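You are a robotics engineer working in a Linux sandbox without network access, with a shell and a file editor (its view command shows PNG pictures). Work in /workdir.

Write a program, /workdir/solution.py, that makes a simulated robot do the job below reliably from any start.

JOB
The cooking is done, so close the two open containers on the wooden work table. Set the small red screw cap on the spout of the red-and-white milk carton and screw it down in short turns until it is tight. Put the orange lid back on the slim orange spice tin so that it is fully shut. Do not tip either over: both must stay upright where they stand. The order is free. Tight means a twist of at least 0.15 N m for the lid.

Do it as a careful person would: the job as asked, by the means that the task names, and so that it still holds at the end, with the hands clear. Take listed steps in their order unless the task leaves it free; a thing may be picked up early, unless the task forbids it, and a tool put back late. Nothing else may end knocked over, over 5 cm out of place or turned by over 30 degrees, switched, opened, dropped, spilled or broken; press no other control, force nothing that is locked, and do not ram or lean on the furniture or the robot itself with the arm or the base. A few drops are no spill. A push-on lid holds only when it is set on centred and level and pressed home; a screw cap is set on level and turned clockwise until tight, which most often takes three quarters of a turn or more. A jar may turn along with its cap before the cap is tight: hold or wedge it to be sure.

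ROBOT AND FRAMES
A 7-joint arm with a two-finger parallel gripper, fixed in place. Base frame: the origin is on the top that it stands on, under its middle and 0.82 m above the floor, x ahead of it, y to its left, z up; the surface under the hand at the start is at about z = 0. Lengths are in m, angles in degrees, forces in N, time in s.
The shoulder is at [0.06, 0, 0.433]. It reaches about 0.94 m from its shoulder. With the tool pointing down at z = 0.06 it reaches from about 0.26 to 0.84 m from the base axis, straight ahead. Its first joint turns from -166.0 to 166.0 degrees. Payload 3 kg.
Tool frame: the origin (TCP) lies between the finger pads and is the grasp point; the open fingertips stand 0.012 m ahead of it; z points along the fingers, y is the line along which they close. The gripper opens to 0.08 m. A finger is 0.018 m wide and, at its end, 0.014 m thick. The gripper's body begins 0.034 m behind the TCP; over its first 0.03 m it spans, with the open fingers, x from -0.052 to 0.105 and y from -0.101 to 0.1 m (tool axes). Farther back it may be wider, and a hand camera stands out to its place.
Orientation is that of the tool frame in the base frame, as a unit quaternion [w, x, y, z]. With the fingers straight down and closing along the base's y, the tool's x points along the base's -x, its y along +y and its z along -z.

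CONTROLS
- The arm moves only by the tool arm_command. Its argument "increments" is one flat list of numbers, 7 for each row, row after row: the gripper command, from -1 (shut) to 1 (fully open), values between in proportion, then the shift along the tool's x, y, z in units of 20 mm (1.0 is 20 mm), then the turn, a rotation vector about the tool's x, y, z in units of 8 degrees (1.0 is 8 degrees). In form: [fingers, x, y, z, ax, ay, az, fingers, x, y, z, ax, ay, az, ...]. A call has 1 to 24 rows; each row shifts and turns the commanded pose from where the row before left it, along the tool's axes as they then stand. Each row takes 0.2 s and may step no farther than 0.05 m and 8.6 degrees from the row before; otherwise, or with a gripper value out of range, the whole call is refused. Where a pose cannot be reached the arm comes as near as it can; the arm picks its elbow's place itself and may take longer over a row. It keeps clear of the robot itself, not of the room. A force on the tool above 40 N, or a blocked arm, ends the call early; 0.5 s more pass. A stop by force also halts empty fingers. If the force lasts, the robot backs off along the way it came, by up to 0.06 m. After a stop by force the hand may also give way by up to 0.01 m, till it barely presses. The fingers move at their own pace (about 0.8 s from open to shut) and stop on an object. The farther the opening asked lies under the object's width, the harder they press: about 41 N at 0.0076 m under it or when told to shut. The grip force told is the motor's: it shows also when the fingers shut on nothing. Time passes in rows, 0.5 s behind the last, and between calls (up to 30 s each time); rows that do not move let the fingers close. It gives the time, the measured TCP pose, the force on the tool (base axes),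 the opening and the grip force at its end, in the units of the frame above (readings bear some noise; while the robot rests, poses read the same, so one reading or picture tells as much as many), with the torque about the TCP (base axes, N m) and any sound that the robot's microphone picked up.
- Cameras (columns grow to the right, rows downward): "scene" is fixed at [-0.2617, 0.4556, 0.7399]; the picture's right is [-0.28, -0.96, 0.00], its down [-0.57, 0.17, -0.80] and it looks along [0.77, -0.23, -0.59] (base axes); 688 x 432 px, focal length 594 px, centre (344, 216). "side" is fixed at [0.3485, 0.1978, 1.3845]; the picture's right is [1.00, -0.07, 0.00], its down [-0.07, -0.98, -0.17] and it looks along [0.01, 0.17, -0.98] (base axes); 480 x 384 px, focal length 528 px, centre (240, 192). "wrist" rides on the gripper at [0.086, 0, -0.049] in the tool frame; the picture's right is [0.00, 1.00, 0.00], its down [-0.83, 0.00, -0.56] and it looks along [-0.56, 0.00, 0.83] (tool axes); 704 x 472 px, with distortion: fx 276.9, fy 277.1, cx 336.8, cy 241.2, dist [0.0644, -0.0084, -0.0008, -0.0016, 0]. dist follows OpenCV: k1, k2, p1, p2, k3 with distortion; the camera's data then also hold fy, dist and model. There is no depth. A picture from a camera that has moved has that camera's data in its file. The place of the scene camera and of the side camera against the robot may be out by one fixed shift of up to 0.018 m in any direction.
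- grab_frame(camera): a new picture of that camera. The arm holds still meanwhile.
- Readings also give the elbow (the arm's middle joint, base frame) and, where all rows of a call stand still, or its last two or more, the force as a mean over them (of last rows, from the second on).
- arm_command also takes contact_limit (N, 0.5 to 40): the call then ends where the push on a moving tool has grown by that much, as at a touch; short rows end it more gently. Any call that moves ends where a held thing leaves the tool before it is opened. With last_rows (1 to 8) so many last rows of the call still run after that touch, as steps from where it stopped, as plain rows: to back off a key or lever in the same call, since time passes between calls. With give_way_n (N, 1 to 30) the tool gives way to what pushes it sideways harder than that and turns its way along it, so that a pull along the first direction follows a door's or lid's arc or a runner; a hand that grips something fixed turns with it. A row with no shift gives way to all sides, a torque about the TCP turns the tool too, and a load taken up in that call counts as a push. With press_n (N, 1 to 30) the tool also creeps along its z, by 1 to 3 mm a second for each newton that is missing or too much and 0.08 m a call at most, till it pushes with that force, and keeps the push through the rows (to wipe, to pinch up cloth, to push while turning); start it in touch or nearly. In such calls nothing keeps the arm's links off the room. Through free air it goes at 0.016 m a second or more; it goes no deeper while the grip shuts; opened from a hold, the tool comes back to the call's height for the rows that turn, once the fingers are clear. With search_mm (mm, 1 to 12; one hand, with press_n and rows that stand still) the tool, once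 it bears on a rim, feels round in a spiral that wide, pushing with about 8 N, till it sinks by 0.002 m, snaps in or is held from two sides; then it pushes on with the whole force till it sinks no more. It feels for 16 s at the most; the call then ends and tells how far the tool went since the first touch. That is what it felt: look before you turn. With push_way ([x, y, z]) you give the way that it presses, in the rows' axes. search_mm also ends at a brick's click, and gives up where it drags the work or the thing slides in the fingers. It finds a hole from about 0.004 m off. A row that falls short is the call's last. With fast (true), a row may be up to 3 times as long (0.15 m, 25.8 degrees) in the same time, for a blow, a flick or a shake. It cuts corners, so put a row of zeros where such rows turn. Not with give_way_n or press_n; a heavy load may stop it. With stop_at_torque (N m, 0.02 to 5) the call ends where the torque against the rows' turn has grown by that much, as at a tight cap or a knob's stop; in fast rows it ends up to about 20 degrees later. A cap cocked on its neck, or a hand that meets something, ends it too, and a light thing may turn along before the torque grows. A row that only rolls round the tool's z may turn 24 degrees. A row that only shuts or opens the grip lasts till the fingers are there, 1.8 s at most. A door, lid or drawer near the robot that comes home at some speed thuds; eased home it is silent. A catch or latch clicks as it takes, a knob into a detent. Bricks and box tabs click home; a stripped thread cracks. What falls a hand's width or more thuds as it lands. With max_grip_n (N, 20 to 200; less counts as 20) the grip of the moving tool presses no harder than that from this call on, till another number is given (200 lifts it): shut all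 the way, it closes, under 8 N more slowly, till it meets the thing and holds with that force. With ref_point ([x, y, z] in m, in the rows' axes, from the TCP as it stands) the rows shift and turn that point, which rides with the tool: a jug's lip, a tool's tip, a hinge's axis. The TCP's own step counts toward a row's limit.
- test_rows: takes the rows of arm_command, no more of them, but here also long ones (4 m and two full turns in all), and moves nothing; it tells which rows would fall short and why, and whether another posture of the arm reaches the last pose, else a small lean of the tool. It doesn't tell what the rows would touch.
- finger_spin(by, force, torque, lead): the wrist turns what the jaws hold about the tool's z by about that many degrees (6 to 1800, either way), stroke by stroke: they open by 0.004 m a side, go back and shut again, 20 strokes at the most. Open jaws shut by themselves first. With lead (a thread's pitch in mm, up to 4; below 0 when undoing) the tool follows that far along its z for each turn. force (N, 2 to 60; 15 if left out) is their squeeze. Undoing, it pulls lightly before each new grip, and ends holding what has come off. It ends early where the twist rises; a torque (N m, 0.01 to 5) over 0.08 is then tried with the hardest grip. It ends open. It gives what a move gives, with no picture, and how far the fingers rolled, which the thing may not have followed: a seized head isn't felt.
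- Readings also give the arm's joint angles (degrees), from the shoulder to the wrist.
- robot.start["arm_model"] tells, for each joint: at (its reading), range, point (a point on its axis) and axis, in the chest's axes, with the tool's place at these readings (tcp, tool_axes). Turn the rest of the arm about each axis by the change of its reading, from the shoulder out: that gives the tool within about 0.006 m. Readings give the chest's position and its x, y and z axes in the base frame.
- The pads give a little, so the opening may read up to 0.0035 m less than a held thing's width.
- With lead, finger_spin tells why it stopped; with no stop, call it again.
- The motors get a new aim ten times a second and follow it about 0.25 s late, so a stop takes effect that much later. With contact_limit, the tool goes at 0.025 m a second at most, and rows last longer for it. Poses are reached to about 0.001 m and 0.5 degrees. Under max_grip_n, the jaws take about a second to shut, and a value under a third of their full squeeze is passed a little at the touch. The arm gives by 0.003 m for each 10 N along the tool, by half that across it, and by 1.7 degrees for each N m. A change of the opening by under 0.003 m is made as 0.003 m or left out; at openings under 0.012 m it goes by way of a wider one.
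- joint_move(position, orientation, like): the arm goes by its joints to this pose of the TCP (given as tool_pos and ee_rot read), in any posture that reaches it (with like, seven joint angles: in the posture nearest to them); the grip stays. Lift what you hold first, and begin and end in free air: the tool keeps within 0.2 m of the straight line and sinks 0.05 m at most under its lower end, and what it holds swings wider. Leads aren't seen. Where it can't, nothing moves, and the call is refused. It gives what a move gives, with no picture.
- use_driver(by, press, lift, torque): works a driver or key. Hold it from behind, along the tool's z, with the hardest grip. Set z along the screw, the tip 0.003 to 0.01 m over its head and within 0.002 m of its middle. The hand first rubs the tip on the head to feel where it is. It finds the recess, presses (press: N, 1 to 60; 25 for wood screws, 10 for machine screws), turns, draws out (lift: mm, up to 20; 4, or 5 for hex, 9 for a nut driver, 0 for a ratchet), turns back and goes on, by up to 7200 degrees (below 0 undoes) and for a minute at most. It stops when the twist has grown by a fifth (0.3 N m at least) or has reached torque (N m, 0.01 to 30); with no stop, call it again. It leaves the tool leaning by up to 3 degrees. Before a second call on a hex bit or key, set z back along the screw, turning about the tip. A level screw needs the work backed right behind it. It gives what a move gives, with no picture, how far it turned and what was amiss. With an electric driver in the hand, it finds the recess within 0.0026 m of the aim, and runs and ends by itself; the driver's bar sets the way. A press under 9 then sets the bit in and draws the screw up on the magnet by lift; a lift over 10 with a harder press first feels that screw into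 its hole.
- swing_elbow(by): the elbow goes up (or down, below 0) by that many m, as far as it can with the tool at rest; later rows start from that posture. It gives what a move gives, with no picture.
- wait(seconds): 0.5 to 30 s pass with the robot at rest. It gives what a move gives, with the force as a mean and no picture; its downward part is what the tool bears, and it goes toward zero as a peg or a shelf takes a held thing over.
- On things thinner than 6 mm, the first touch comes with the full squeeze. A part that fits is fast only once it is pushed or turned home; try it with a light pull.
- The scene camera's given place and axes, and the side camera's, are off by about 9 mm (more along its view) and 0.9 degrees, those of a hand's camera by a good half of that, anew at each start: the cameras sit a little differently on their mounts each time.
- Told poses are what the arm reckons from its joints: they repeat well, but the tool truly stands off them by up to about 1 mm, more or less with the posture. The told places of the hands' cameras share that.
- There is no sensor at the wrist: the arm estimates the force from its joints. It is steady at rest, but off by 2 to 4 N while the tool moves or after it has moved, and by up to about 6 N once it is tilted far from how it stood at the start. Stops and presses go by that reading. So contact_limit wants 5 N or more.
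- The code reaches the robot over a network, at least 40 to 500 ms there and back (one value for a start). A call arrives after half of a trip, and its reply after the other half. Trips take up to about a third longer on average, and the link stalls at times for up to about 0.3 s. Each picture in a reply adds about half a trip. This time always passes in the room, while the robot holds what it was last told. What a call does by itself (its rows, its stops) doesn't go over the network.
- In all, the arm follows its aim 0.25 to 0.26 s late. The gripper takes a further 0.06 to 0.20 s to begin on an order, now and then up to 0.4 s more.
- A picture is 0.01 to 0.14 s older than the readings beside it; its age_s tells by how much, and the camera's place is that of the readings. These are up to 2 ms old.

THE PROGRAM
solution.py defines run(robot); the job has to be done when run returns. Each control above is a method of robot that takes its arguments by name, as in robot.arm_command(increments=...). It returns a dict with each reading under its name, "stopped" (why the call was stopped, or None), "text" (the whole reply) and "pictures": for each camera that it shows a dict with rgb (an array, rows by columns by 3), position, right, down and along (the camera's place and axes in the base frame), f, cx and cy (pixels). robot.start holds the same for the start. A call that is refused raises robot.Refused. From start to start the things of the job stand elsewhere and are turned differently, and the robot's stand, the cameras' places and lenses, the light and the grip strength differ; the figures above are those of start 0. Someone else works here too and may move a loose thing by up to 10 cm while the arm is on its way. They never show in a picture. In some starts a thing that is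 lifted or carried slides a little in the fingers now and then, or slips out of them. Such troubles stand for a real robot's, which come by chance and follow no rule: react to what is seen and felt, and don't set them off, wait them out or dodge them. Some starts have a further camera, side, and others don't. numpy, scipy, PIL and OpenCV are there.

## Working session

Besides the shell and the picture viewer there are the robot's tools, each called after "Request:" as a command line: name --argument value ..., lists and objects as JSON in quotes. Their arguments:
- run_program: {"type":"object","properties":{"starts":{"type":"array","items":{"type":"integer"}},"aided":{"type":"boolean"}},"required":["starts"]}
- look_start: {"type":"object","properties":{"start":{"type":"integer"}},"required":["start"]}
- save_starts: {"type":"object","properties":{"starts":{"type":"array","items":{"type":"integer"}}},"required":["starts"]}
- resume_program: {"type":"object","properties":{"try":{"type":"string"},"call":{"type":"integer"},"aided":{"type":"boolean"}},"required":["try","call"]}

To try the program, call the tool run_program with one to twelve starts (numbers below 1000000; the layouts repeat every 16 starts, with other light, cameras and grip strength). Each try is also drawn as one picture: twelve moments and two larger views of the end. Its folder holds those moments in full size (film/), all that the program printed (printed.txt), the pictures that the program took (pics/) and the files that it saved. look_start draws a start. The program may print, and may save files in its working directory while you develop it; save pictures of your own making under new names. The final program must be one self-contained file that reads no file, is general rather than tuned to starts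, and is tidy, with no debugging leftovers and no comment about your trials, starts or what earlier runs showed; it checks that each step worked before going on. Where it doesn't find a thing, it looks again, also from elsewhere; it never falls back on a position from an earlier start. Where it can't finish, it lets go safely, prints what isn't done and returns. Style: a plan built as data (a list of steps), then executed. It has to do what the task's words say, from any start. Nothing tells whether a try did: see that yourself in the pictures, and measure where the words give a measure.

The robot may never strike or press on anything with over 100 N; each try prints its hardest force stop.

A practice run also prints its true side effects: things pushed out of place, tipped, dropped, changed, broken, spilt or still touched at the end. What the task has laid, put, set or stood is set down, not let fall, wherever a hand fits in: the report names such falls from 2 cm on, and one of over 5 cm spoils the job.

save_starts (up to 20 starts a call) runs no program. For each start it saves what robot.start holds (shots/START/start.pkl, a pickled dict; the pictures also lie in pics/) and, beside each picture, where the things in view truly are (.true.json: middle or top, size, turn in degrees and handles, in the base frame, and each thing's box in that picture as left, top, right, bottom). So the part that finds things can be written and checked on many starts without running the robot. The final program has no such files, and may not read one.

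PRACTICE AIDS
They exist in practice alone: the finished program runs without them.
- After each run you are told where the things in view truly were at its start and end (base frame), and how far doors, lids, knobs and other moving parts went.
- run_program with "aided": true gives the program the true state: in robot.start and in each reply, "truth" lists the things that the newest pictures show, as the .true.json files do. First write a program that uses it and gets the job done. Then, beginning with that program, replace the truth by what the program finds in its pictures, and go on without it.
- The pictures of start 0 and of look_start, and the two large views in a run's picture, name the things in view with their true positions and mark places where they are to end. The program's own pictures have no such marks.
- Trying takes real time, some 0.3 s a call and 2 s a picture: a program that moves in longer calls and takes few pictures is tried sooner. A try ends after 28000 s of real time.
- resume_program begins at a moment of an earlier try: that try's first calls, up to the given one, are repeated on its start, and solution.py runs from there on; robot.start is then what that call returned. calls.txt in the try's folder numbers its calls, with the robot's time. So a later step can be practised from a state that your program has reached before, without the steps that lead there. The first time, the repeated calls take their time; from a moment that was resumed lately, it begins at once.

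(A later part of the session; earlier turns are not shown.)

```bash
cd /workdir && cat src/40_room.py src/50_arm.py
```

```text
# ---------------------------------------------------------------- the arm's build, and room for it

AMPLE_ROOM, LEAST_ROOM = 0.02, 0.003


def tool_axes(yaw, lean):
    """Fingers down, turned by yaw; a lean above 0 dips the camera's side of the hand."""
    return turn("z", yaw) @ np.diag([-1.0, 1.0, -1.0]) @ turn("y", -lean)


def yaw_and_lean(axes, near_yaw):
    yaw = np.degrees(np.arctan2(-axes[0, 1], axes[1, 1]))
    return near_yaw + wrap(yaw - near_yaw, 360), np.degrees(np.arcsin(-axes[2, 0]))


def block(xs, ys, zs):
    """Points on the faces of a box."""
    ticks = [np.linspace(low, high, 2 + int((high - low) / 0.008)) for low, high in (xs, ys, zs)]
    points = np.stack(np.meshgrid(*ticks), -1).reshape(-1, 3)
    return points[np.any((points == points.min(0)) | (points == points.max(0)), axis=1)]


HAND = np.vstack([block((-0.022, 0.022), (-0.101, 0.101), (-0.060, -0.034)),     # body, lower part
                  block((-0.032, 0.032), (-0.104, 0.104), (-0.125, -0.060)),     # body, upper part
                  block((-0.052, -0.030), (-0.017, 0.017), (-0.081, -0.044)),    # box on its back
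                  block((0.030, 0.080), (-0.007, 0.007), (-0.097, -0.065)),      # camera's stalk
                  block((0.075, 0.108), (-0.016, 0.016), (-0.081, -0.048)),      # camera
                  block((-0.045, 0.045), (-0.045, 0.090), (-0.160, -0.108))])    # last link


def hand_points(pose, opening):
    half = opening / 2
    fingers = [block((-0.010, 0.010), sides, (-0.034, 0.012)) for sides in ((half, half + 0.022), (-half - 0.022, -half))]
    return pose[:3] + np.vstack([HAND, *fingers]) @ tool_axes(*pose[3:]).T


class Build:
    """The arm's kinematics, and balls that cover its wrist and forearm."""

    def __init__(self, reading):
        model = reading["arm_model"]
        chest, chest_axes = np.array(reading["chest position"]), np.array(reading["chest axes"])
        self.rest, self.range = np.array(model["at"]), np.array(model["range"]) + [2.0, -2.0]
        self.pivots = chest + np.array(model["point"]) @ chest_axes
        self.axes = unit(np.array(model["axis"]) @ chest_axes)
        self.tcp = chest + np.array(model["tcp"]) @ chest_axes
        self.tool = (np.array(model["tool_axes"]) @ chest_axes).T
        wrist, (forearm, side, roll) = self.pivots[5], self.axes[4:]
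        neck = self.tcp + roll * np.dot(wrist - self.tcp, roll)
        self.balls = [(4, wrist + a * forearm + b * side, radius) for a, b, radius in (
            (0.0, 0.0, 0.056), (0.0, 0.04, 0.056), (0.0, 0.08, 0.054), (-0.06, 0.085, 0.045),
            (-0.12, 0.07, 0.045), (-0.18, 0.04, 0.055), (-0.24, 0.0, 0.065))]
        self.balls += [(5, neck + a * roll, 0.052) for a in (-0.04, 0.0, 0.04)] + [(5, (wrist + neck) / 2, 0.056)]

    def links(self, joints):
        """How each link is turned and shifted from where it was at the model's readings."""
        turns = Rotation.from_rotvec(self.axes * (joints - self.rest)[:, None], degrees=True).as_matrix()
        axes, shift, frames = np.eye(3), np.zeros(3), []
        for own, pivot in zip(turns, self.pivots):
            axes, shift = axes @ own, shift + axes @ (pivot - own @ pivot)
            frames.append((axes, shift))
        return frames

    def solve(self, joints, pose, locked=()):
        """The joints for a pose that lie nearest to these, or None if there are none."""
        goal = tool_axes(*pose[3:])
        for _ in range(30):
            frames = self.links(joints)
            tcp = frames[-1][0] @ self.tcp + frames[-1][1]
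            error = np.r_[pose[:3] - tcp, Rotation.from_matrix(goal @ (frames[-1][0] @ self.tool).T).as_rotvec()]
            if np.linalg.norm(error) < 0.002:
                return joints if np.all((joints > self.range[:, 0]) & (joints < self.range[:, 1])) else None
            spins = np.array([axes @ axis for (axes, _), axis in zip(frames, self.axes)])
            arms = tcp - np.array([axes @ pivot + shift for (axes, shift), pivot in zip(frames, self.pivots)])
            slopes = np.c_[np.cross(spins, arms), spins].T
            slopes[:, list(locked)] = 0
            step = np.degrees(slopes.T @ np.linalg.solve(slopes @ slopes.T + 1e-4 * np.eye(6), error))
            joints = joints + step * min(1.0, 15 / np.abs(step).max())
        return None

    def follow(self, poses):
        """The joints at each of these poses, with the elbow up at the first; None if one is out of reach."""
        bearing = azimuth(poses[0])
        joints = self.solve(np.array([bearing, 10, 0, 125, 0, 45, bearing - poses[0][3]]), poses[0], locked=(2,))
        stops = [joints]
        for start, goal in zip(poses, poses[1:]):
            for pose in line(start, goal, 0.06, 15.0):
                if joints is not None:
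                    joints = self.solve(joints, pose)
            stops.append(joints)
        return None if joints is None else stops

    def ball_places(self, joints):
        frames = self.links(joints)
        return (np.array([frames[link][0] @ centre + frames[link][1] for link, centre, _ in self.balls]),
                np.array([radius for _, _, radius in self.balls]))


def line(start, goal, step=0.04, angle=8.0):
    """Poses from start (left out) to goal, no farther apart than step and angle, in an arc round the base."""
    first, last = (np.r_[np.hypot(*pose[:2]), np.radians(azimuth(pose)), pose[2:]] for pose in (start, goal))
    way = (last - first) * [1, max(first[0], last[0]), 1, 1, 1]
    count = int(np.ceil(max(1, np.linalg.norm(way[:3]) / step, np.linalg.norm(way[3:]) / angle)))
    polar = np.linspace(first, last, count + 1)[1:]
    return np.c_[polar[:, 0] * np.cos(polar[:, 1]), polar[:, 0] * np.sin(polar[:, 1]), polar[:, 2:]]


@dataclass
class Table:
    """What is known to stand on the table."""
    feet: dict = field(default_factory=dict)
    heading: float = 0.0            # the carton's turn
    clutter: dict = field(default_factory=dict)     # the points last seen around each thing
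    columns: cKDTree = None

    def gap_to(self, kind, points):
        shape, offset = SHAPES[kind], points - self.feet[kind] * [1, 1, 0]
        if kind == "carton":
            level = np.linalg.norm(np.maximum(np.abs(offset @ turn("z", self.heading))[:, :2] - shape.radius - 0.002, 0), axis=1)
        else:
            level = np.maximum(np.linalg.norm(offset[:, :2], axis=1) - shape.radius, 0)
        return np.hypot(level, np.maximum(offset[:, 2] - shape.height, 0))

    def map_clutter(self, around, points):
        """Keep these points, but for those on the job's own things, as columns that reach down to the table."""
        self.clutter[around] = np.unique(np.round(points / 0.004), axis=0) * 0.004
        for kind in self.feet:
            self.clutter = {key: kept[self.gap_to(kind, kept) > 0.015] for key, kept in self.clutter.items()}
        tops = np.vstack(list(self.clutter.values()))
        stacked = np.vstack([(tops - depth * UP)[tops[:, 2] > depth] for depth in np.arange(0, 0.22, 0.008)])
        self.columns = cKDTree(np.unique(np.round(stacked / 0.004), axis=0) * 0.004) if len(stacked) else None

    def room(self, points, radii=0.0, besides=()):
        """The least gap between balls around these points and the things on the table, up to what is ample."""
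        gaps = [self.gap_to(kind, points) for kind in self.feet if kind not in besides]
        if np.any(radii):
            gaps.append(points[:, 2])
        if self.columns is not None:
            gaps.append(self.columns.query(points, distance_upper_bound=np.max(radii) + 2 * AMPLE_ROOM)[0] - 0.002)
        return min([np.min(gap - radii) for gap in gaps] + [AMPLE_ROOM])

    def gap_along(self, foot, camera):
        """How near the line of sight to a flat part passes by the carton or the tin."""
        sight = np.linspace(foot + 0.007 * UP, camera, 60)
        return min([self.gap_to(kind, sight).min() for kind in ("carton", "tin") if kind in self.feet], default=1.0)


# ---------------------------------------------------------------- moving

TRAVEL = 0.27       # the tool crosses the table at this height or above
TOUCH = 6.0         # a push of this size counts as a touch
GIVE = 0.00025      # the tool is sent this much lower for each newton of push that is missing


def raised(pose, by):
    return pose + np.array([0.0, 0.0, by, 0.0, 0.0])


def at_height(pose, z):
    return raised(pose, z - pose[2])


def toward_middle(pose):
    """The level shift that brings a pose into the middle of the reach, where the hand can turn and lean any way."""
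    radius = np.hypot(*pose[:2])
    return np.r_[pose[:2] * (np.clip(radius, 0.46, 0.70) / radius - 1), 0.0, 0.0, 0.0]


def yaws_at(place, sweep=0.0):
    """The yaws over a place from which the wrist's range allows a clockwise turn by `sweep`."""
    return azimuth(place) + np.arange(sweep - 95.0, 196.0, 10.0 if sweep else 5.0)


class Arm:
    """Sends the tool through poses of the base frame. `pose` is where it was sent, `seen` where a look found it."""

    def __init__(self, robot):
        self.robot, self.build, self.reading = robot, Build(robot.start), robot.start
        self.pose, self.seen, self.axes = np.zeros(5), np.zeros(5), np.eye(3)
        self.opening, self.mount, self.unloaded, self.sounds = 0.08, np.zeros(6), 0.0, []
        self.look()

    def look(self):
        """Take a picture; where the tool stands off by more than the arm's resolution, reckon from there."""
        reply = self.robot.grab_frame(camera="wrist")
        self.sounds.append(str(reply.get("heard", "")))
        view = View(reply["pictures"]["wrist"], self.mount)
        (place, axes), joints = view.tool(), self.reading["joint angles"]
        self.seen = np.r_[place, yaw_and_lean(axes, joints[0] + joints[2] - joints[6])]
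        shifted, sunk = apart(self.seen, self.pose) > 0.0009, abs(place[2] - self.pose[2]) > 0.0007
        turned = Rotation.from_matrix(axes @ self.axes.T).magnitude() > np.radians(0.7)
        self.pose = np.where([shifted, shifted, sunk, turned, turned], self.seen, self.pose)
        self.axes = axes if turned else self.axes
        return view

    def send(self, poses, **options):
        """Go through the poses, one row each; False if the arm stopped on its way."""
        for first in range(0, len(poses), 24):
            rows = []
            for pose in poses[first:first + 24]:
                axes = tool_axes(*pose[3:])
                rows += [self.opening / 0.04 - 1, *((pose - self.pose)[:3] @ self.axes / 0.02),
                         *(Rotation.from_matrix(self.axes.T @ axes).as_rotvec(degrees=True) / 8)]
                self.pose, self.axes = pose, axes
            self.reading = self.robot.arm_command(increments=[round(float(x), 5) for x in rows], **options)
            self.sounds.append(str(self.reading.get("heard", "")))
            if self.reading["stopped"] or np.linalg.norm(self.reading["tool_pos"] - self.pose[:3]) > 0.008:
                say("   stopped:", (self.reading["stopped"] or self.reading["text"].split("elbow")[1])[:150], self.reading["tool_pos"], self.pose, self.reading["wrist_force"]) #D
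                self.look()
                return False
        return True

    def go_through(self, poses, **options):
        if not self.send(poses, **options):
            raise Trouble(f"the arm did not get there: {self.reading['stopped'] or 'out of reach'}")

    def go(self, goal, step=0.04, angle=8.0, rests=0, **options):
        self.go_through([*line(self.pose, goal, step, angle), *[goal] * rests], **options)

    def lift_elbow(self):
        """Bring the elbow back over the line from shoulder to tool, as the plans take it to be."""
        elbow, tool = (np.subtract(place[:3], self.build.pivots[1]) for place in (self.reading["elbow"], self.pose))
        if abs(elbow @ unit(np.cross(UP, tool))) > 0.055:
            say("   swing from", self.reading["joint angles"], self.pose) #D
            self.reading = self.robot.swing_elbow(by=0.3)
            self.look()
            say("   swing to", self.reading["joint angles"], self.seen) #D

    def travel(self, goal):
        """Go up, across and down to a pose."""
        if self.pose[2] < TRAVEL - 0.003:
            self.go(at_height(self.pose, TRAVEL), 0.025)
        way = [self.pose, at_height(goal, max(goal[2], TRAVEL))]
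        if not self.build.follow(way):
            way[1:1] = [pose + toward_middle(pose) for pose in way]
        for pose in way[1:]:
            self.go(pose)
        self.lift_elbow()
        if goal[2] < TRAVEL:
            self.go(goal, 0.025)

    def joints_at(self, goal, *further):
        """The joints after travelling to a pose and at further ones; None where out of reach."""
        stops = self.build.follow([at_height(goal, max(goal[2], TRAVEL)), goal, *further])
        return stops and stops[1:]

    def within_reach(self, *poses):
        """Poses to look from, shifted together as far as it takes to reach them; None if that does not help."""
        for by in (0.0, 0.02, 0.04, 0.06, 0.08):
            shifted = [pose + by * unit(toward_middle(poses[0])) for pose in poses]
            if self.joints_at(*shifted):
                return shifted
        return None

    def settle(self, goal):
        """Come to a pose nearby as exactly as the arm can, and take the force there for no push."""
        for _ in range(3):
            self.go(goal, 0.01, rests=2)
            self.look()
            if apart(self.seen, goal) < 0.0007:
                break
            self.pose = np.r_[0.4 * goal[:2] + 0.6 * self.seen[:2], self.pose[2:]]
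        self.unloaded += self.push()

    def push(self):
        return self.reading.get("mean force", self.reading["wrist_force"])[2] - self.unloaded

    def lower(self, by):
        """Go straight down slowly, or till something is touched."""
        self.send(line(self.pose, raised(self.pose, -by), 0.0007), contact_limit=TOUCH)
        return self.look()

    def bear(self, force, goal):
        """Turn and shift sideways to a pose, going down or up so as to push with a force."""
        missing = force - self.push()
        depth = GIVE * np.clip(missing, -12.0, 7.0) * (abs(missing) > 1.5)
        self.go(at_height(goal, self.pose[2] - depth), angle=5.0, rests=2)
        return self.look()

    def press(self, force, goal):
        """Bring the push up or down to a force."""
        for _ in range(8):
            view = self.bear(force, goal)
            if abs(force - self.push()) < 2.5:
                break
        return view

    def grip(self, opening):
        self.opening = opening
        self.send([self.pose], max_grip_n=200)
        return self.reading["gripper_width"]
```

```bash
cd /workdir && sed -n 1,340p src/60_job.py
```

```text
# ---------------------------------------------------------------- the job

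class Stage(IntEnum):
    """How far a part has come."""
    UNKNOWN = 0
    CAMERA_READY = 1
    LOOSE = 2
    UPRIGHT = 3
    IN_THE_OPEN = 4
    HELD = 5
    SET_ON = 6
    HOME = 7
    CHECKED = 8


@dataclass(frozen=True)
class Closure:
    """How a part goes on its container."""
    container: str
    set_on: float       # height of the part's underside when it is set on
    home: float         # and when it is closed
    tilt: float         # at which it hooks over the rim
    play: float         # how far off centre it may sit
    edge_shows: bool    # whether its lower edge stands out against the container


CLOSURES = {"cap": Closure("carton", 0.1935, 0.191, 10.0, 0.00002, True),
            "lid": Closure("tin", 0.097, 0.096, 0.0, 0.0006, False)}
LEANS = (0.0, 8.0, -8.0, 14.0, -14.0, 20.0, -20.0, 25.0, -25.0, 30.0, -35.0, -45.0)
TIPS = ((33.0, -55.0), (30.0, -40.0))       # the hand's leans before and after each tip that turns a part over
STROKES = (100.0, 80.0, 60.0)       # the hand's turn with one grip on the cap, as its reach allows
CAP_PRESS = 23.0                    # under it the table holds the carton with over 0.2 N m
LID_PRESS = 20.0
NUDGES = 0.0018 * np.array([[0, 0, 0], [1, 0, 0], [-1, 0, 0], [0, 1, 0], [0, -1, 0]])
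HOOK = ((0.0025, 0.006, 1), (0.0025, 0.0, 1), (-0.0012, -0.0005, 1), (-0.0003, -0.002, 0))
# the part's way over the rim: its shift toward its low side, its height over the rim and its share of the tilt


def fingertip_depth(lean):
    """How far the fingers' lowest edge lies under the grasp point."""
    return 0.012 * np.cos(np.radians(lean)) + 0.009 * np.sin(np.radians(abs(lean)))


def grasp(kind, lean, lift=0.0015):
    """A hold: the part's foot in the tool's axes, and the lean at which the part is level.

    The fingers point at the part's middle and end `lift` above its underside.
    """
    middle = SHAPES[kind].height / 2
    above = lift + fingertip_depth(lean) - middle
    return np.r_[above / np.cos(np.radians(lean)) * UP - middle * tool_axes(0.0, lean)[2], lean]


def centred(hold):
    """A hold as it is once the fingers have shut."""
    return hold * [1, 0, 1, 1]


def pose_for(hold, foot, yaw, tilt=0.0):
    """The pose at which a part in this hold has its foot at a place, and is level but for the tilt."""
    return np.r_[foot - tool_axes(yaw, hold[3] + tilt) @ hold[:3], yaw, hold[3] + tilt]


def swing(middle, yaw, leans, reach, count=13):
    """Poses from one lean to another, in which the fingers point at a place that lies `reach` ahead of them."""
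    return [np.r_[middle - reach * tool_axes(yaw, lean)[:, 2], yaw, lean] for lean in np.linspace(*leans, count)]


def wide_for(kind, off_centre=0.0):
    """The opening with which the fingers pass by a part."""
    return min(2 * (SHAPES[kind].radius + abs(off_centre)) + 0.018, 0.08)


def rise_in_fingers(view, kind, hold):
    """How far above this hold the part between the fingers shows; gives that and the agreement."""
    place, axes = view.tool()
    return measure_height(view, kind, place + axes @ hold[:3], axes @ tool_axes(0.0, hold[3]).T,
                          (0.003, 0.0, -0.003, -0.006), 0.0002)


class Job:
    def __init__(self, robot):
        self.arm, self.table = Arm(robot), Table()
        views = [View(picture) for picture in robot.start["pictures"].values()]
        self.hints = {kind: likely_places(views, kind) for kind in SHAPES}
        self.stage = dict.fromkeys(CLOSURES, Stage.UNKNOWN)
        self.calibrated = False
        self.overhead = []          # the latest pictures from above a thing
        self.hold = None            # of the part in the fingers
        self.taken_from = None      # its foot and the yaw when it was picked up

    # ------------------------------------------------------------ finding

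    def note(self, view):
        """Update the places of the open containers and loose parts that a picture shows; gives their kinds."""
        kinds = [closure.container for part, closure in CLOSURES.items() if self.stage[part] < Stage.SET_ON]
        kinds += [part for part in CLOSURES if self.stage[part] < Stage.HELD]
        return [kind for kind in kinds if self.recognise(view, kind)]

    def recognise(self, view, kind):
        for score, guess in spot(view, kind):
            if score < 0.4 or (kind in CLOSURES and self.table.gap_along(guess, view.camera()[0]) == 0):
                say("   (weak", kind, round(score, 2), err(kind, guess), ")") if near_truth(kind, guess) else None #D
                continue
            foot, _, agreement = measure(view, kind, guess, 0.0001 if self.calibrated else 0.005)
            say("   recognise", kind, round(score, 2), foot, round(agreement, 2), err(kind, foot)) #D
            if agreement > (0.5 if kind == "tin" else 0.6):
                self.table.feet[kind] = foot * [1, 1, 0]
                if kind == "carton":
                    self.table.heading = carton_heading(view, foot)[0]
                return True
        return False

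    def lose(self, kind, near):
        self.table.feet.pop(kind, None)
        self.hints[kind].insert(0, near)

    def find(self, kind):
        """Where a thing stands. Looks from high up: toward each hint of it, then from bearings to either side."""
        hints = self.hints[kind][:3] or [self.arm.pose]
        outlooks = [(azimuth(place), np.clip(np.hypot(*place[:2]), 0.38, 0.48)) for place in hints]
        outlooks += [(np.clip(outlooks[0][0] + by, -30, 90), 0.40) for by in (25, 50, -25, -50)]
        for bearing, radius in outlooks:
            pose = np.r_[turn("z", bearing) @ [radius, 0.0, 0.42], bearing, -10.0]
            if kind not in self.table.feet and self.arm.joints_at(pose):
                say("  look for", kind, "from", pose) #D
                self.arm.travel(pose)
                self.note(self.arm.look())
        if kind not in self.table.feet:
            raise Trouble(f"the {kind} is nowhere to be seen")
        return self.table.feet[kind]

    def look_down_on(self, kind):
        """Three pictures side by side from above a thing, at the handiest yaw from which nothing hides it."""
        foot, steps = self.table.feet[kind], ((0.02, 0.02, 0), (0.02, -0.02, 0), (-0.02, -0.02, 0))

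        def cost(yaw):
            camera = foot + 0.30 * UP + tool_axes(yaw, -10.0) @ (CAMERA_PLACE + [0.03, 0, 0])
            hidden = kind in CLOSURES and self.table.gap_along(foot, camera) < 0.015
            return 1000 * hidden + abs(yaw - self.arm.pose[3]) + 2 * max(0, abs(yaw - azimuth(foot) - 20) - 70)

        for yaw in sorted(yaws_at(foot), key=cost):
            poses = self.arm.within_reach(*[np.r_[foot + 0.30 * UP + turn("z", yaw) @ step, yaw, -10.0] for step in steps])
            if poses:
                self.arm.travel(poses[0])
                views = [self.arm.look()]
                for pose in poses[1:]:
                    self.arm.go(pose)
                    views.append(self.arm.look())
                return views
        raise Trouble(f"the {kind} is out of reach")

    def survey(self, kind):
        """Find a thing and map what stands around it."""
        for _ in range(4):
            foot = self.find(kind)
            views = self.look_down_on(kind)
            if not any(kind in self.note(view) for view in views[::-1]):
                self.lose(kind, foot)
            elif apart(foot, self.table.feet[kind]) < 0.025:
                self.overhead = views
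                self.table.map_clutter(kind, relief(views))
                return self.table.feet[kind]
        raise Trouble(f"the {kind} does not show from above where it seemed to be")

    def survey_container(self, kind):
        self.survey(CLOSURES[kind].container)

    def hover_over(self, pose):
        """Travel to above a pose, and see that nothing has been moved since the way down to it was planned."""
        planned = dict(self.table.feet)
        self.arm.travel(at_height(pose, TRAVEL))
        for kind in self.note(self.arm.look()):
            if kind in planned and apart(planned[kind], self.table.feet[kind]) > 0.015:
                self.table.clutter.pop(kind, None)
                raise Trouble(f"the {kind} has been moved")
        self.table.feet.update(planned)

    def measure_close(self, view, kind):
        """Measure a thing that should be right under the hand."""
        foot, _, agreement = measure(view, kind, self.table.feet[kind])
        say("   close", kind, foot, round(agreement, 2), err(kind, foot), "tool", self.arm.seen) #D
        if agreement < 0.25 or apart(foot, self.table.feet[kind]) > (0.005 if kind in CLOSURES else 0.015):
            self.table.clutter.pop(kind, None)
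            raise Trouble(f"the {kind} is no longer where it was")
        self.table.feet[kind] = foot * [1, 1, 0]
        return self.table.feet[kind]

    def calibrate_camera(self, _):
        """Look at the carton's spout from all round and from several heights, to learn how the hand's camera sits."""
        if self.calibrated:
            return
        arm, foot, seen = self.arm, self.find("carton"), []
        arm.opening = 0.08
        for yaw, height in ((5.0, 0.33), (-60.0, 0.235), (30.0, 0.27), (120.0, 0.225), (75.0, 0.30)):
            for pose in arm.within_reach(np.r_[foot[:2], height, azimuth(foot) + yaw, 0.0]) or ():
                arm.go(pose) if seen else arm.travel(pose)
                view = arm.look()
                guesses = [foot] + [guess for _, guess in spot(view, "carton", foot, 0.025, 1)]
                _, edges, agreement = max((measure(view, "carton", guess, 0.005) for guess in guesses),
                                          key=lambda fit: fit[2])
                say("   spout", _, agreement) #D
                if agreement > 0.5:
                    seen.append(edges)
            if not seen:
                break
        if len(seen) >= 4:
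            mount, (foot,) = calibrate(arm.mount, [(foot, seen)])
            misfits = [np.median(np.abs(edges.misfit(foot, mount=mount))) for edges in seen]
            say("   calibrated", mount[:3] * 1000, np.degrees(mount[3:]), np.array(misfits), foot, err("carton", foot)) #D
            if max(misfits) < 1.2:
                arm.mount, self.table.feet["carton"], self.calibrated = mount, foot * [1, 1, 0], True
                return
        self.lose("carton", foot)
        raise Trouble("the looks at the spout do not agree")

    # ------------------------------------------------------------ choosing

    def room_for_hand(self, way, opening, besides):
        return self.table.room(np.vstack([hand_points(pose, opening) for pose in way]), besides=besides)

    def room_for_arm(self, way):
        """The room of wrist and forearm along a way; none where it is out of reach."""
        stops = self.arm.joints_at(*way)
        return min(self.table.room(*self.arm.build.ball_places(joints)) for joints in stops) if stops else 0.0

    def best_yaw(self, way_at, yaws, opening, besides):
        """The yaw at which a way (a list of poses) leaves most room for hand and arm; gives (room, yaw)."""
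        handiest = np.mean(yaws) - 20
        choices = [(self.room_for_hand(way_at(yaw), opening, besides), 1e-5 * abs(yaw - handiest), yaw) for yaw in yaws]
        best_room, best_cost, best_yaw = 0.0, 0.0, handiest
        for room, cost, yaw in sorted(choices, key=lambda choice: choice[1] - choice[0]):
            if room - cost > best_room - best_cost:
                room = min(room, self.room_for_arm(way_at(yaw)))
            if room - cost > best_room - best_cost:
                best_room, best_cost, best_yaw = room, cost, yaw
        return best_room, best_yaw

    def yaw_on_table(self, kind, hold, foot):
        return self.best_yaw(lambda yaw: [pose_for(hold, foot, yaw)], yaws_at(foot), wide_for(kind, hold[1]), (kind,))

    def yaw_at_container(self, kind, hold, sweep=0.0):
        """The best yaw with the part on its container, from which the hand can turn clockwise by `sweep`."""
        container = CLOSURES[kind].container
        seat = self.table.feet[container] + CLOSURES[kind].home * UP
        return self.best_yaw(lambda yaw: [pose_for(centred(hold), seat, yaw - by) for by in np.arange(0, sweep + 1, 20)],
                             yaws_at(seat, sweep), wide_for(kind), (kind, container))

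    def yaw_for_carrying(self, kind, hold):
        """The best yaw for picking a part up; the room given is that both there and at its container."""
        room, yaw = self.yaw_on_table(kind, hold, self.table.feet[kind])
        return (min(room, self.yaw_at_container(kind, hold)[0]) if room >= LEAST_ROOM else room), yaw

    def yaw_for_turning_over(self, kind, foot):
        middle = foot + SHAPES[kind].radius * UP
        return self.best_yaw(lambda yaw: swing(middle, yaw, TIPS[0], 0.008, 5), yaws_at(foot)[::2], wide_for(kind), (kind,))

    def best_hold(self, kind, yaw_for):
        """The hold that is most upright and has most room by the measure of `yaw_for`; gives (merit, hold, yaw).

        In a tight place the hand may stand off centre: one finger then shoves the part to the middle.
        """
        slack, best = 0.036 - SHAPES[kind].radius, (0.0, None, None)
        for lean in LEANS:
            for off_centre in (0.0, slack, -slack):
                hold = grasp(kind, lean) + [0, off_centre, 0, 0]
                worth = (1 - 0.012 * abs(lean)) * (0.7 if off_centre else 1.0) / AMPLE_ROOM
                room, yaw = yaw_for(hold) if worth * AMPLE_ROOM > best[0] else (0.0, None)
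                say("   lean", lean, round(off_centre, 3), "room", round(room, 4), "yaw", round(yaw)) if room > 0 else None #D
                if room >= LEAST_ROOM and worth * room > best[0]:
                    best = (worth * room, hold, yaw)
        return best

    def best_place(self, kind, hold, yaw, room_at):
        """The nearest bare place that is roomier than a part's own by the measure of `room_at`, or None.

        Gives it with whether the hand, as it stands when it grips, has a clear way there along the table.
        """
        foot, choices = self.table.feet[kind], []
        for place in bare_places(self.overhead[0], foot):
            way = line(pose_for(hold, foot, yaw), pose_for(centred(hold), place, yaw), 0.015)
            blocked = [self.room_for_hand([pose], wide_for(kind), (kind,)) < LEAST_ROOM for pose in way]
            if not blocked[-1]:
                choices.append((0.03 * apart(place, foot) + 0.005 * any(blocked), place, way, not any(blocked)))
        best_merit, best = room_at(foot), None
        for cost, place, way, clear in sorted(choices, key=lambda choice: choice[0]):
            if AMPLE_ROOM - cost > best_merit and self.room_for_arm(way if clear else way[-1:]) >= LEAST_ROOM:
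                merit = room_at(place) - cost
                if merit > best_merit:
                    best_merit, best = merit, (place, clear)
        return best

    def choose_regrip(self, kind, sweeps):
        """The most upright hold on a part that is set on, with the yaws at which its turn begins and ends."""
        for lean in LEANS:
            hold = grasp(kind, lean, max(0.0015, 0.016 - fingertip_depth(lean)))
            for sweep in sweeps:
                room, yaw = self.yaw_at_container(kind, hold, sweep)
                if room >= LEAST_ROOM:
                    say("   regrip", lean, sweep, yaw, room) #D
                    return hold, yaw, yaw - sweep
        raise Trouble(f"there is no room for the hand on the {kind}")

    # ------------------------------------------------------------ handling

    def holds(self, kind):
        return self.arm.opening == 0 and abs(self.arm.reading["gripper_width"] - 2 * SHAPES[kind].radius) < 0.004

    def held_foot(self):
        return self.arm.seen[:3] + tool_axes(*self.arm.seen[3:]) @ self.hold[:3]

    def take(self, kind):
        width = self.arm.grip(0.0)
        say("   grip", width, self.arm.reading["gripper_force"]) #D
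        if not self.holds(kind):
            raise Trouble(f"the fingers shut to {width:.3f} m, not on the {kind}")

    def let_go(self, kind):
        self.arm.grip(wide_for(kind))
        self.hold = None

    def seize(self, kind, hold, yaw):
        """Come down on a part that lies on the table, following it by sight, and grip it."""
        arm, foot = self.arm, self.table.feet[kind]
        say("  grasp", hold, yaw) #D
        arm.opening = wide_for(kind, hold[1])
        self.hover_over(pose_for(hold, foot, yaw))
        for height in (0.12, 0.06, 0.022):
            arm.go(raised(pose_for(hold, foot, yaw), height), 0.02)
            foot = self.measure_close(arm.look(), kind)
        arm.go(pose_for(hold, foot, yaw), 0.004, contact_limit=TOUCH + 2)
        self.measure_close(arm.look(), kind)
        self.take(kind)
        view = arm.look()
        place, axes = view.tool()
        self.hold = centred(np.r_[(foot - place) @ axes, arm.seen[4]])
        say("   hold", self.hold * [1e3, 1e3, 1e3, 1], true_hold(kind, view), arm.reading["joint angles"]) #D
        self.taken_from = self.held_foot() * [1, 1, 0], yaw
```

```bash
cd /workdir && sed -n 340,660p src/60_job.py; echo ------; cat dev/hook.py dev/x_flip.py; cat dev/sum.sh
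```

```text
        self.taken_from = self.held_foot() * [1, 1, 0], yaw

    def put_down(self, kind, foot, yaw, way_is_clear=False):
        """Set the part in the fingers on the table; by way of the travel height, unless the way along it is clear."""
        arm = self.arm
        if way_is_clear:
            arm.go(raised(arm.pose, 0.004))
            arm.go(pose_for(self.hold, foot + 0.004 * UP, yaw), 0.012)
        else:
            arm.travel(pose_for(self.hold, foot + 0.012 * UP, yaw))
        arm.lower(arm.pose[2] - pose_for(self.hold, foot, yaw)[2])
        self.let_go(kind)
        self.stage[kind], self.table.feet[kind] = Stage.LOOSE, foot

    def move_part(self, kind, room_at):
        """Move a part to where it has more room by the measure of `room_at`; False if there is no such place."""
        _, hold, yaw = self.best_hold(kind, lambda hold: self.yaw_on_table(kind, hold, self.table.feet[kind]))
        choice = None if hold is None else self.best_place(kind, hold, yaw, room_at)
        say("  move to", choice) #D
        if choice:
            self.seize(kind, hold, yaw)
            self.stage[kind] = Stage.HELD
            self.put_down(kind, choice[0], yaw, way_is_clear=choice[1])
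        return bool(choice)

    def turn_over(self, kind, yaw):
        """Tip a part up on its edge, take it anew from the other side while it stands there, and tip it on over."""
        arm, shape = self.arm, SHAPES[kind]
        self.seize(kind, grasp(kind, TIPS[0][0]), yaw)
        middle = self.held_foot() + shape.height / 2 * UP
        on_edge, lifted = (middle * [1, 1, 0] + height * UP for height in (shape.radius, shape.radius + 0.005))
        arm.go_through(swing(lifted, yaw, TIPS[0], np.linalg.norm(middle - arm.seen[:3])))
        arm.lower(0.007)
        say("   on edge", arm.seen, arm.reading["wrist_force"], seat_error(kind), arm.reading["joint angles"]) #D
        arm.grip(2 * shape.radius + 0.007)
        say("   let go", seat_error(kind)) #D
        arm.go_through(swing(on_edge, yaw, (TIPS[0][1], TIPS[1][0]), 0.009))
        say("   swung", seat_error(kind)) #D
        self.take(kind)
        arm.go_through(swing(lifted, yaw, TIPS[1], 0.009))
        arm.lower(shape.radius)
        say("   tipped", arm.seen, arm.reading["wrist_force"], seat_error(kind)) #D
        self.let_go(kind)

    def turn_upright(self, kind):
        """Find a part, and see that it lies open side down."""
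        for _ in range(6):
            foot = self.survey(kind)
            say("   hollowness", [round(hollowness(view, kind, foot), 2) for view in self.overhead]) #D
            if np.median([hollowness(view, kind, foot) for view in self.overhead]) < 0.12:
                return
            room, yaw = self.yaw_for_turning_over(kind, foot)
            say("   turning room", room, yaw) #D
            if room > 0.7 * AMPLE_ROOM or not self.move_part(kind, lambda place: self.yaw_for_turning_over(kind, place)[0]):
                if room < 2 * LEAST_ROOM:
                    raise Trouble(f"there is no room to turn the {kind} over")
                self.turn_over(kind, yaw)
        raise Trouble(f"the {kind} does not come to lie right side up")

    def bring_into_open(self, kind):
        """Where its surroundings would force a slanted, shallow grip on a part, move it away from them."""
        merit, ideal, _ = self.best_hold(kind, lambda hold: self.yaw_at_container(kind, hold))
        if ideal is None:
            raise Trouble(f"there is no room for the hand at the {CLOSURES[kind].container}")
        if self.best_hold(kind, lambda hold: self.yaw_for_carrying(kind, hold))[0] < 0.85 * merit:
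            self.move_part(kind, lambda place: self.yaw_on_table(kind, ideal, place)[0])

    def pick_up(self, kind):
        _, hold, yaw = self.best_hold(kind, lambda hold: self.yaw_for_carrying(kind, hold))
        if hold is None:
            raise Trouble(f"there is no room for the hand at the {kind}")
        self.seize(kind, hold, yaw)
        self.stage[kind] = Stage.HELD
        del self.table.feet[kind]
        self.arm.go(at_height(self.arm.pose, TRAVEL), 0.02)
        self.follow_hold(self.arm.look(), kind)

    def follow_hold(self, view, kind):
        """See that the part is still in the fingers, and how far it has slid down in them."""
        if not self.holds(kind):
            raise Trouble(f"the {kind} has slipped out")
        rise, agreement = rise_in_fingers(view, kind, self.hold)
        say("   in hand", round(rise * 1e3, 2), round(agreement, 2), true_hold(kind, view)) #D
        if agreement > 0.45 and abs(rise) > 0.0015:
            self.hold = self.hold + np.r_[rise * tool_axes(0.0, self.hold[3])[2], 0.0]
            say("   SLID to", self.hold * [1e3, 1e3, 1e3, 1]) #D

    def hook_on(self, kind, rim, yaw):
        """Bring the part over a rim with one side low, draw that side up to the neck and level it."""
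        ways = [[pose_for(self.hold, rim + tool_axes(yaw, 0.0)[:, 0] * np.sign(tilt) * shift + height * UP, yaw, tilt * share)
                 for shift, height, share in HOOK] for tilt in (CLOSURES[kind].tilt, -CLOSURES[kind].tilt)]
        way = min(ways, key=lambda way: (not self.arm.joints_at(*way), abs(way[0][4])))
        self.arm.settle(way[0])
        for pose in way[1:]:
            self.arm.go(pose, 0.001, 2.0)
        self.arm.look()

    def set_on(self, kind):
        arm, closure = self.arm, CLOSURES[kind]
        container, rim = closure.container, SHAPES[closure.container].height * UP
        foot = self.table.feet[container] if container in self.table.clutter else self.survey(container)
        room, yaw = self.yaw_at_container(kind, self.hold)
        say("  set on: room", room, "yaw", yaw) #D
        if room < LEAST_ROOM:
            raise Trouble(f"there is no room for the hand at the {container}", Stage.LOOSE)
        self.hover_over(pose_for(self.hold, foot, yaw))
        for nudge in NUDGES:
            arm.go(pose_for(self.hold, foot + rim + 0.040 * UP, yaw), 0.015)
            view = arm.look()
            self.follow_hold(view, kind)
            foot = self.measure_close(view, container)
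            self.hook_on(kind, foot + rim + turn("z", yaw) @ nudge, yaw)
            view = arm.lower(self.held_foot()[2] - closure.set_on + 0.001)
            say("   lowered", self.held_foot() - foot, arm.reading["wrist_force"], seat_error(kind), arm.reading["joint angles"]) #D
            sunk = self.holds(kind) and self.held_foot()[2] < closure.set_on + 0.003
            if sunk and (kind == "lid" or self.height_on_container(view, kind) < closure.set_on + 0.0025):
                return
            arm.go(raised(arm.pose, 0.012), 0.004)
        raise Trouble(f"the {kind} does not go onto the {container}", Stage.LOOSE)

    def height_on_container(self, view, kind):
        """How high a part's underside is, taken to be centred on its container; inf if it does not show there."""
        closure = CLOSURES[kind]
        if kind == "cap":
            self.follow_flange(view)
        foot = self.table.feet[closure.container]
        guesses = (SHAPES[closure.container].height, closure.set_on, closure.home)
        height, agreement = measure_height(view, kind, foot, np.eye(3), guesses, closure.play, closure.edge_shows)
        core = view.project(foot + ring(12, 0.006, height + 0.003))
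        coloured = sample(colour_maps(view)[SHAPES[kind].colour], core[None]).mean()
        say("      underside", round(height, 4), round(agreement, 2), round(coloured, 2), seat_error(kind)) #D
        return height if agreement > 0.25 and coloured > 0.3 else np.inf

    def shows_below(self, kind, height):
        """Whether a part shows on its container below a height: from where the hand is, or else from higher up."""
        for _ in range(3):
            if self.height_on_container(self.arm.look(), kind) < height:
                return True
            self.arm.go(raised(self.arm.pose, 0.015), 0.006)
        return False

    def trace_slipped(self, kind):
        """After a slip: the part has either dropped onto its container, or has to be looked for."""
        closure, place = CLOSURES[kind], self.arm.pose[:3]
        self.let_go(kind)
        if apart(place, self.table.feet.get(closure.container, UP)) < 0.02:
            self.arm.go(at_height(self.arm.pose, SHAPES[closure.container].height + 0.03), 0.015)
            if self.shows_below(kind, closure.set_on + 0.0025):
                self.stage[kind] = Stage.SET_ON
                return
        self.stage[kind] = Stage.LOOSE
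        self.lose(kind, place)

    # ------------------------------------------------------------ closing

    def follow_flange(self, view):
        foot, _, agreement = fit_outline(view, (FLANGE,), "pale", upright, self.table.feet["carton"],
                                         (0.002, 0.002, 0.0001), (10, 5, 3, 2))
        say("      flange", foot, round(agreement, 2), err("carton", foot)) #D
        if agreement > 0.25:
            self.table.feet["carton"] = foot * [1, 1, 0]

    def follow_carton(self, view):
        """Follow the carton by the cap in the fingers or its flange, and by its top; gives its turn since the last look."""
        table = self.table
        if self.hold is None:
            self.follow_flange(view)
        else:
            table.feet["carton"] = self.held_foot() * [1, 1, 0]
        heading, agreement = max((carton_heading(view, table.feet["carton"], near) for near in (table.heading, None)),
                                 key=lambda fit: fit[1])
        say("      heading", round(heading, 1), round(agreement, 2), "tool", self.arm.seen, round(self.arm.push(), 1), self.arm.reading["torque"][2], seat_error("cap")) #D
        if agreement < 0.25:
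            raise Trouble("the carton's top is not where it was")
        change = wrap(heading - table.heading, 90.0)
        table.heading += change
        return change

    def regrip(self, kind, hold, yaw, way_is_clear=False):
        """Take a part that is set on its container; by way of the travel height, unless the turn there is clear."""
        arm, closure = self.arm, CLOSURES[kind]
        arm.opening = wide_for(kind)
        above = raised(pose_for(hold, self.table.feet[closure.container] + closure.home * UP, yaw), 0.017)
        arm.go(raised(arm.pose, 0.017), 0.006)
        arm.go(above) if way_is_clear else arm.travel(above)
        if not self.shows_below(kind, closure.set_on + 0.0025):
            self.lose(kind, above)
            raise Trouble(f"the {kind} does not sit on the {closure.container}", Stage.LOOSE)
        arm.settle(pose_for(hold, self.table.feet[closure.container] + closure.home * UP, yaw))
        self.take(kind)
        self.hold = hold

    def screw_down(self, kind):
        """Turn the cap in strokes, pressing the carton onto the table, till the carton slides round with the hand."""
        arm, heading, step = self.arm, self.table.heading, 20.0
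        self.let_go(kind)
        hold, first_yaw, last_yaw = self.choose_regrip(kind, STROKES)
        lowest = FLANGE[1] + 0.0015 + fingertip_depth(hold[3])
        for stroke in range(12):
            self.regrip(kind, hold, first_yaw, way_is_clear=stroke > 0)
            foot, yaw, along = self.table.feet["carton"], first_yaw, 0
            self.follow_carton(arm.press(CAP_PRESS, pose_for(hold, foot, yaw)))
            while along < 3 and yaw - step > last_yaw - 1 and arm.seen[2] > lowest:
                yaw -= step
                followed = -self.follow_carton(arm.bear(CAP_PRESS, pose_for(hold, foot, yaw)))
                along = along + (arm.push() > CAP_PRESS - 3) if followed > 0.7 * step else 0
                say("    step", step, "followed", round(followed, 1), "along", along) #D
                step = 7.0 if followed > 0.15 * step else 20.0
            self.follow_carton(arm.press(1.0, pose_for(hold, foot, yaw)))
            if abs(heading - self.table.heading) > 5:       # unloaded, the carton turns back with the cap
                arm.go(at_height(pose_for(hold, foot, yaw + heading - self.table.heading), arm.pose[2]), angle=5.0)
                self.table.heading = heading
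            self.let_go(kind)
            if along == 3:
                return
        raise Trouble("the cap does not get tight")

    def press_home(self, kind):
        """Press the lid down; where it does not snap, ease off and try a little to each side."""
        arm = self.arm
        if self.hold is None:
            self.regrip(kind, *self.choose_regrip(kind, (0.0,))[:2])
        middle = arm.pose
        for nudge in NUDGES:
            pose = middle + np.r_[turn("z", middle[3]) @ nudge, 0.0, 0.0]
            arm.go(at_height(pose, arm.pose[2]), 0.002)
            arm.press(LID_PRESS, pose)
            say("    press", arm.seen, arm.push(), seat_error(kind)) #D
            arm.press(1.0, pose)
            if any("snap" in sound for sound in arm.sounds):
                self.let_go(kind)
                return
            arm.go(raised(arm.pose, 0.002))
        self.stage[kind] = Stage.HELD
        raise Trouble("the lid does not snap on", Stage.LOOSE)

    def check_closed(self, kind):
        self.arm.go(raised(self.arm.pose, 0.017), 0.006)
        if not self.shows_below(kind, CLOSURES[kind].home + 0.0013):
            raise Trouble(f"the {kind} stands too high", Stage.SET_ON)

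    def withdraw(self, kind, back_to=None):
        """Take the hand up and away. A part that is being carried stays in it, unless the work goes back further."""
        arm = self.arm
        arm.look()
        if self.stage[kind] == Stage.HELD and not self.holds(kind):
            self.trace_slipped(kind)
        elif back_to is not None:
            if self.stage[kind] == Stage.HELD:
                self.put_down(kind, *self.taken_from)
            self.stage[kind] = min(self.stage[kind], back_to)
        if self.stage[kind] != Stage.HELD and arm.opening == 0:
            self.let_go(kind)
        if arm.pose[2] < TRAVEL:
            arm.send(line(arm.pose, at_height(arm.pose, TRAVEL + 0.03), 0.02))


# ---------------------------------------------------------------- the plan

@dataclass(frozen=True)
class Step:
    part: str
    task: str
    action: Callable
    gives: Stage


PLAN = [
    Step("cap", "calibrate the hand's camera", Job.calibrate_camera, Stage.CAMERA_READY),
    Step("cap", "find the carton", Job.survey_container, Stage.LOOSE),
    Step("cap", "see that the cap lies right side up", Job.turn_upright, Stage.UPRIGHT),
    Step("cap", "bring the cap into the open", Job.bring_into_open, Stage.IN_THE_OPEN),
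    Step("cap", "pick up the cap", Job.pick_up, Stage.HELD),
    Step("cap", "set the cap on the spout", Job.set_on, Stage.SET_ON),
    Step("cap", "screw the cap tight", Job.screw_down, Stage.HOME),
    Step("cap", "check the cap", Job.check_closed, Stage.CHECKED),
    Step("lid", "calibrate the hand's camera", Job.calibrate_camera, Stage.CAMERA_READY),
    Step("lid", "find the tin", Job.survey_container, Stage.LOOSE),
    Step("lid", "see that the lid lies right side up", Job.turn_upright, Stage.UPRIGHT),
    Step("lid", "bring the lid into the open", Job.bring_into_open, Stage.IN_THE_OPEN),
    Step("lid", "pick up the lid", Job.pick_up, Stage.HELD),
    Step("lid", "set the lid on the tin", Job.set_on, Stage.SET_ON),
    Step("lid", "press the lid home", Job.press_home, Stage.HOME),
    Step("lid", "check the lid", Job.check_closed, Stage.CHECKED),
]
ATTEMPTS = 6


def run(robot):
    job = Job(robot)
    for part in CLOSURES:
        for attempts_left in reversed(range(ATTEMPTS)):
            back_to = None
            try:
                for step in PLAN:
                    if step.part == part and job.stage[part] < step.gives:
                        say("STEP", step.task, job.arm.reading["t"]) #D
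                        step.action(job, part)
                        job.stage[part] = step.gives
            except (Trouble, robot.Refused) as trouble:
                print(f"Could not {step.task}: {trouble}")
                if step.gives <= Stage.HELD:
                    back_to = Stage.LOOSE
                else:
                    back_to = getattr(trouble, "back_to", None) if attempts_left else job.stage[part]
            try:
                job.withdraw(part, back_to)
            except (Trouble, robot.Refused) as trouble:
                print(f"Could not take the hand away: {trouble}")
            if job.stage[part] == Stage.CHECKED:
                break
    undone = [step.task for step in PLAN if job.stage[step.part] < step.gives]
    print("Not done: " + "; ".join(undone) if undone else "Both containers are closed.")
------


# ---- development only
import pickle, time, traceback
np.set_printoptions(precision=4, suppress=True, linewidth=200)
TRUTH = {}
NAMES = {'carton': 'milk carton', 'tin': 'cinnamon tin', 'cap': 'lid', 'lid': 'cinnamon tin lid'}
LOG = []
LINES = []
def say(*a):
    LINES.append('[%d] ' % len(LOG) + ' '.join(str(x) for x in a))
def err(kind, foot):
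    t = TRUTH.get(NAMES[kind])
    return '' if t is None else 'err %s' % np.round((np.array(foot[:2]) - t['centre'][:2]) * 1000, 1)
def near_truth(kind, foot):
    t = TRUTH.get(NAMES[kind])
    return t is not None and apart(foot, t['centre']) < 0.02
def true_hold(kind, view):
    t = TRUTH.get(NAMES[kind])
    if t is None: return ''
    p, R = view.tool()
    return 'true mid %s tilt %s' % (np.round((np.array(t['centre']) - p) @ R * 1000, 1), t.get('tilt'))
def seat_error(kind):
    t, c = TRUTH.get(NAMES[kind]), TRUTH.get(NAMES[CLOSURES[kind].container])
    if t is None or c is None: return ''
    return 'part %s tilt %s cont %s yaw %s tilt %s rel %s' % (t['centre'], t.get('tilt'), c['centre'][:2], c['yaw'], c.get('tilt'), (t['yaw'] - c['yaw'] + 180) % 360 - 180)
WATCH = {}
def watch(rep):
    for t in rep.get('truth', []) or []:
        key = t['name']
        if key not in NAMES.values() and ('almond' in key or 'centre' not in t): continue
        if 'centre' not in t: continue
        c = np.array(t['centre']); held = False
        if 'tool_pos' in rep and key in ('lid', 'cinnamon tin lid'):
            q = rep['ee_rot']; R = Rotation.from_quat([q[1], q[2], q[3], q[0]]).as_matrix()
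            rel = (c - rep['tool_pos']) @ R
            held = np.linalg.norm(rel) < 0.03 and rep['gripper_force'] > 10
            if held:
                now = np.r_[rel * 1000, wrap(t['yaw'] - yaw_and_lean(R, 0)[0], 360), t['tilt'], yaw_and_lean(R, 0)[1]]
                old = WATCH.get(key + 'h')
                if old is not None and c[2] > 0.02 and (np.abs(now - old)[:3].max() > 2.2 or abs(wrap(now[3] - old[3], 360)) > 5): say('   TRUE SLIDE', key, old.round(1), '->', now.round(1), 'z', c[2])
                WATCH[key + 'h'] = now; WATCH[key] = c; continue
            WATCH.pop(key + 'h', None)
        elif key in ('lid', 'cinnamon tin lid') and key + 'h' in WATCH: continue
        if key in WATCH and np.linalg.norm(WATCH[key] - c) > 0.008 and key in (*NAMES.values(), 'glazed bowl', 'green-banded coffee cup', 'chocolate box', 'noodle box'): say('   TRUE MOVE', key, WATCH[key], '->', c, 'tilt', t.get('tilt'))
        WATCH[key] = c
class Tap:
    def __init__(s, robot):
        s._r = robot; s.start = robot.start; s.Refused = robot.Refused; s._note(robot.start)
    def _note(s, rep):
        for t in rep.get('truth', []) or []: TRUTH[t['name']] = t
    def __getattr__(s, name):
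        def call(**k):
            rep = getattr(s._r, name)(**k); s._note(rep)
            slim = {a: b for a, b in rep.items() if a != 'pictures'}
            slim['pictures'] = {c: {a: b for a, b in p.items() if a != 'rgb'} for c, p in rep.get('pictures', {}).items()}
            LOG.append((name, k, slim))
            if rep.get('heard'): say('   HEARD', rep['heard'])
            watch(rep)
            return rep
        return call
_run, _Job = run, Job
JOBS = []
class Job(_Job):
    def __init__(s, robot):
        _Job.__init__(s, robot); JOBS.append(s)
def run(robot):
    import builtins
    global print
    def print(*a):
        say('PRINT', *a); builtins.print(*a)
    t0 = time.process_time()
    try:
        _run(Tap(robot))
    except Exception:
        say(traceback.format_exc()); builtins.print(traceback.format_exc())
    finally:
        say('cpu', time.process_time() - t0)
        open('dbg.txt', 'w').write('\n'.join(LINES) + '\n')
        j = JOBS[-1] if JOBS else None
        pickle.dump(dict(log=LOG, mount=j and j.arm.mount, clutter=j and j.table.clutter, feet=j and j.table.feet), open('log.pkl', 'wb'))

def _run(robot):
    job = Job(robot); arm = job.arm
    job.calibrate_camera(None); job.survey('carton'); job.survey('tin')
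    for kind in ('cap', 'lid'):
        job.stage[kind] = Stage.LOOSE
        foot = job.survey(kind)
        room, yaw = job.yaw_for_turning_over(kind, foot)
        say('FLIP room', room, yaw)
        if room < 0.014:
            job.move_part(kind, lambda place: job.yaw_for_turning_over(kind, place)[0])
            foot = job.survey(kind); room, yaw = job.yaw_for_turning_over(kind, foot)
            say('FLIP room', room, yaw)
        if room > 0.01:
            job.turn_over(kind, yaw)
            job.turn_upright(kind)
            say('FLIP done', seat_error(kind))
    job.withdraw('lid')
#!/bin/bash
# sum.sh RUNPREFIX : short digest of each try
cd /workdir
for d in runs/$1*; do echo "== $d"; grep -E 'PRINT|TRUE|SLID|HEARD|Traceback|Error|calibrated|grasp|lowered|regrip|check|cpu|stopped' $d/dbg.txt | grep -v 'as much as was asked' | cut -c1-${2:-170}; done
```

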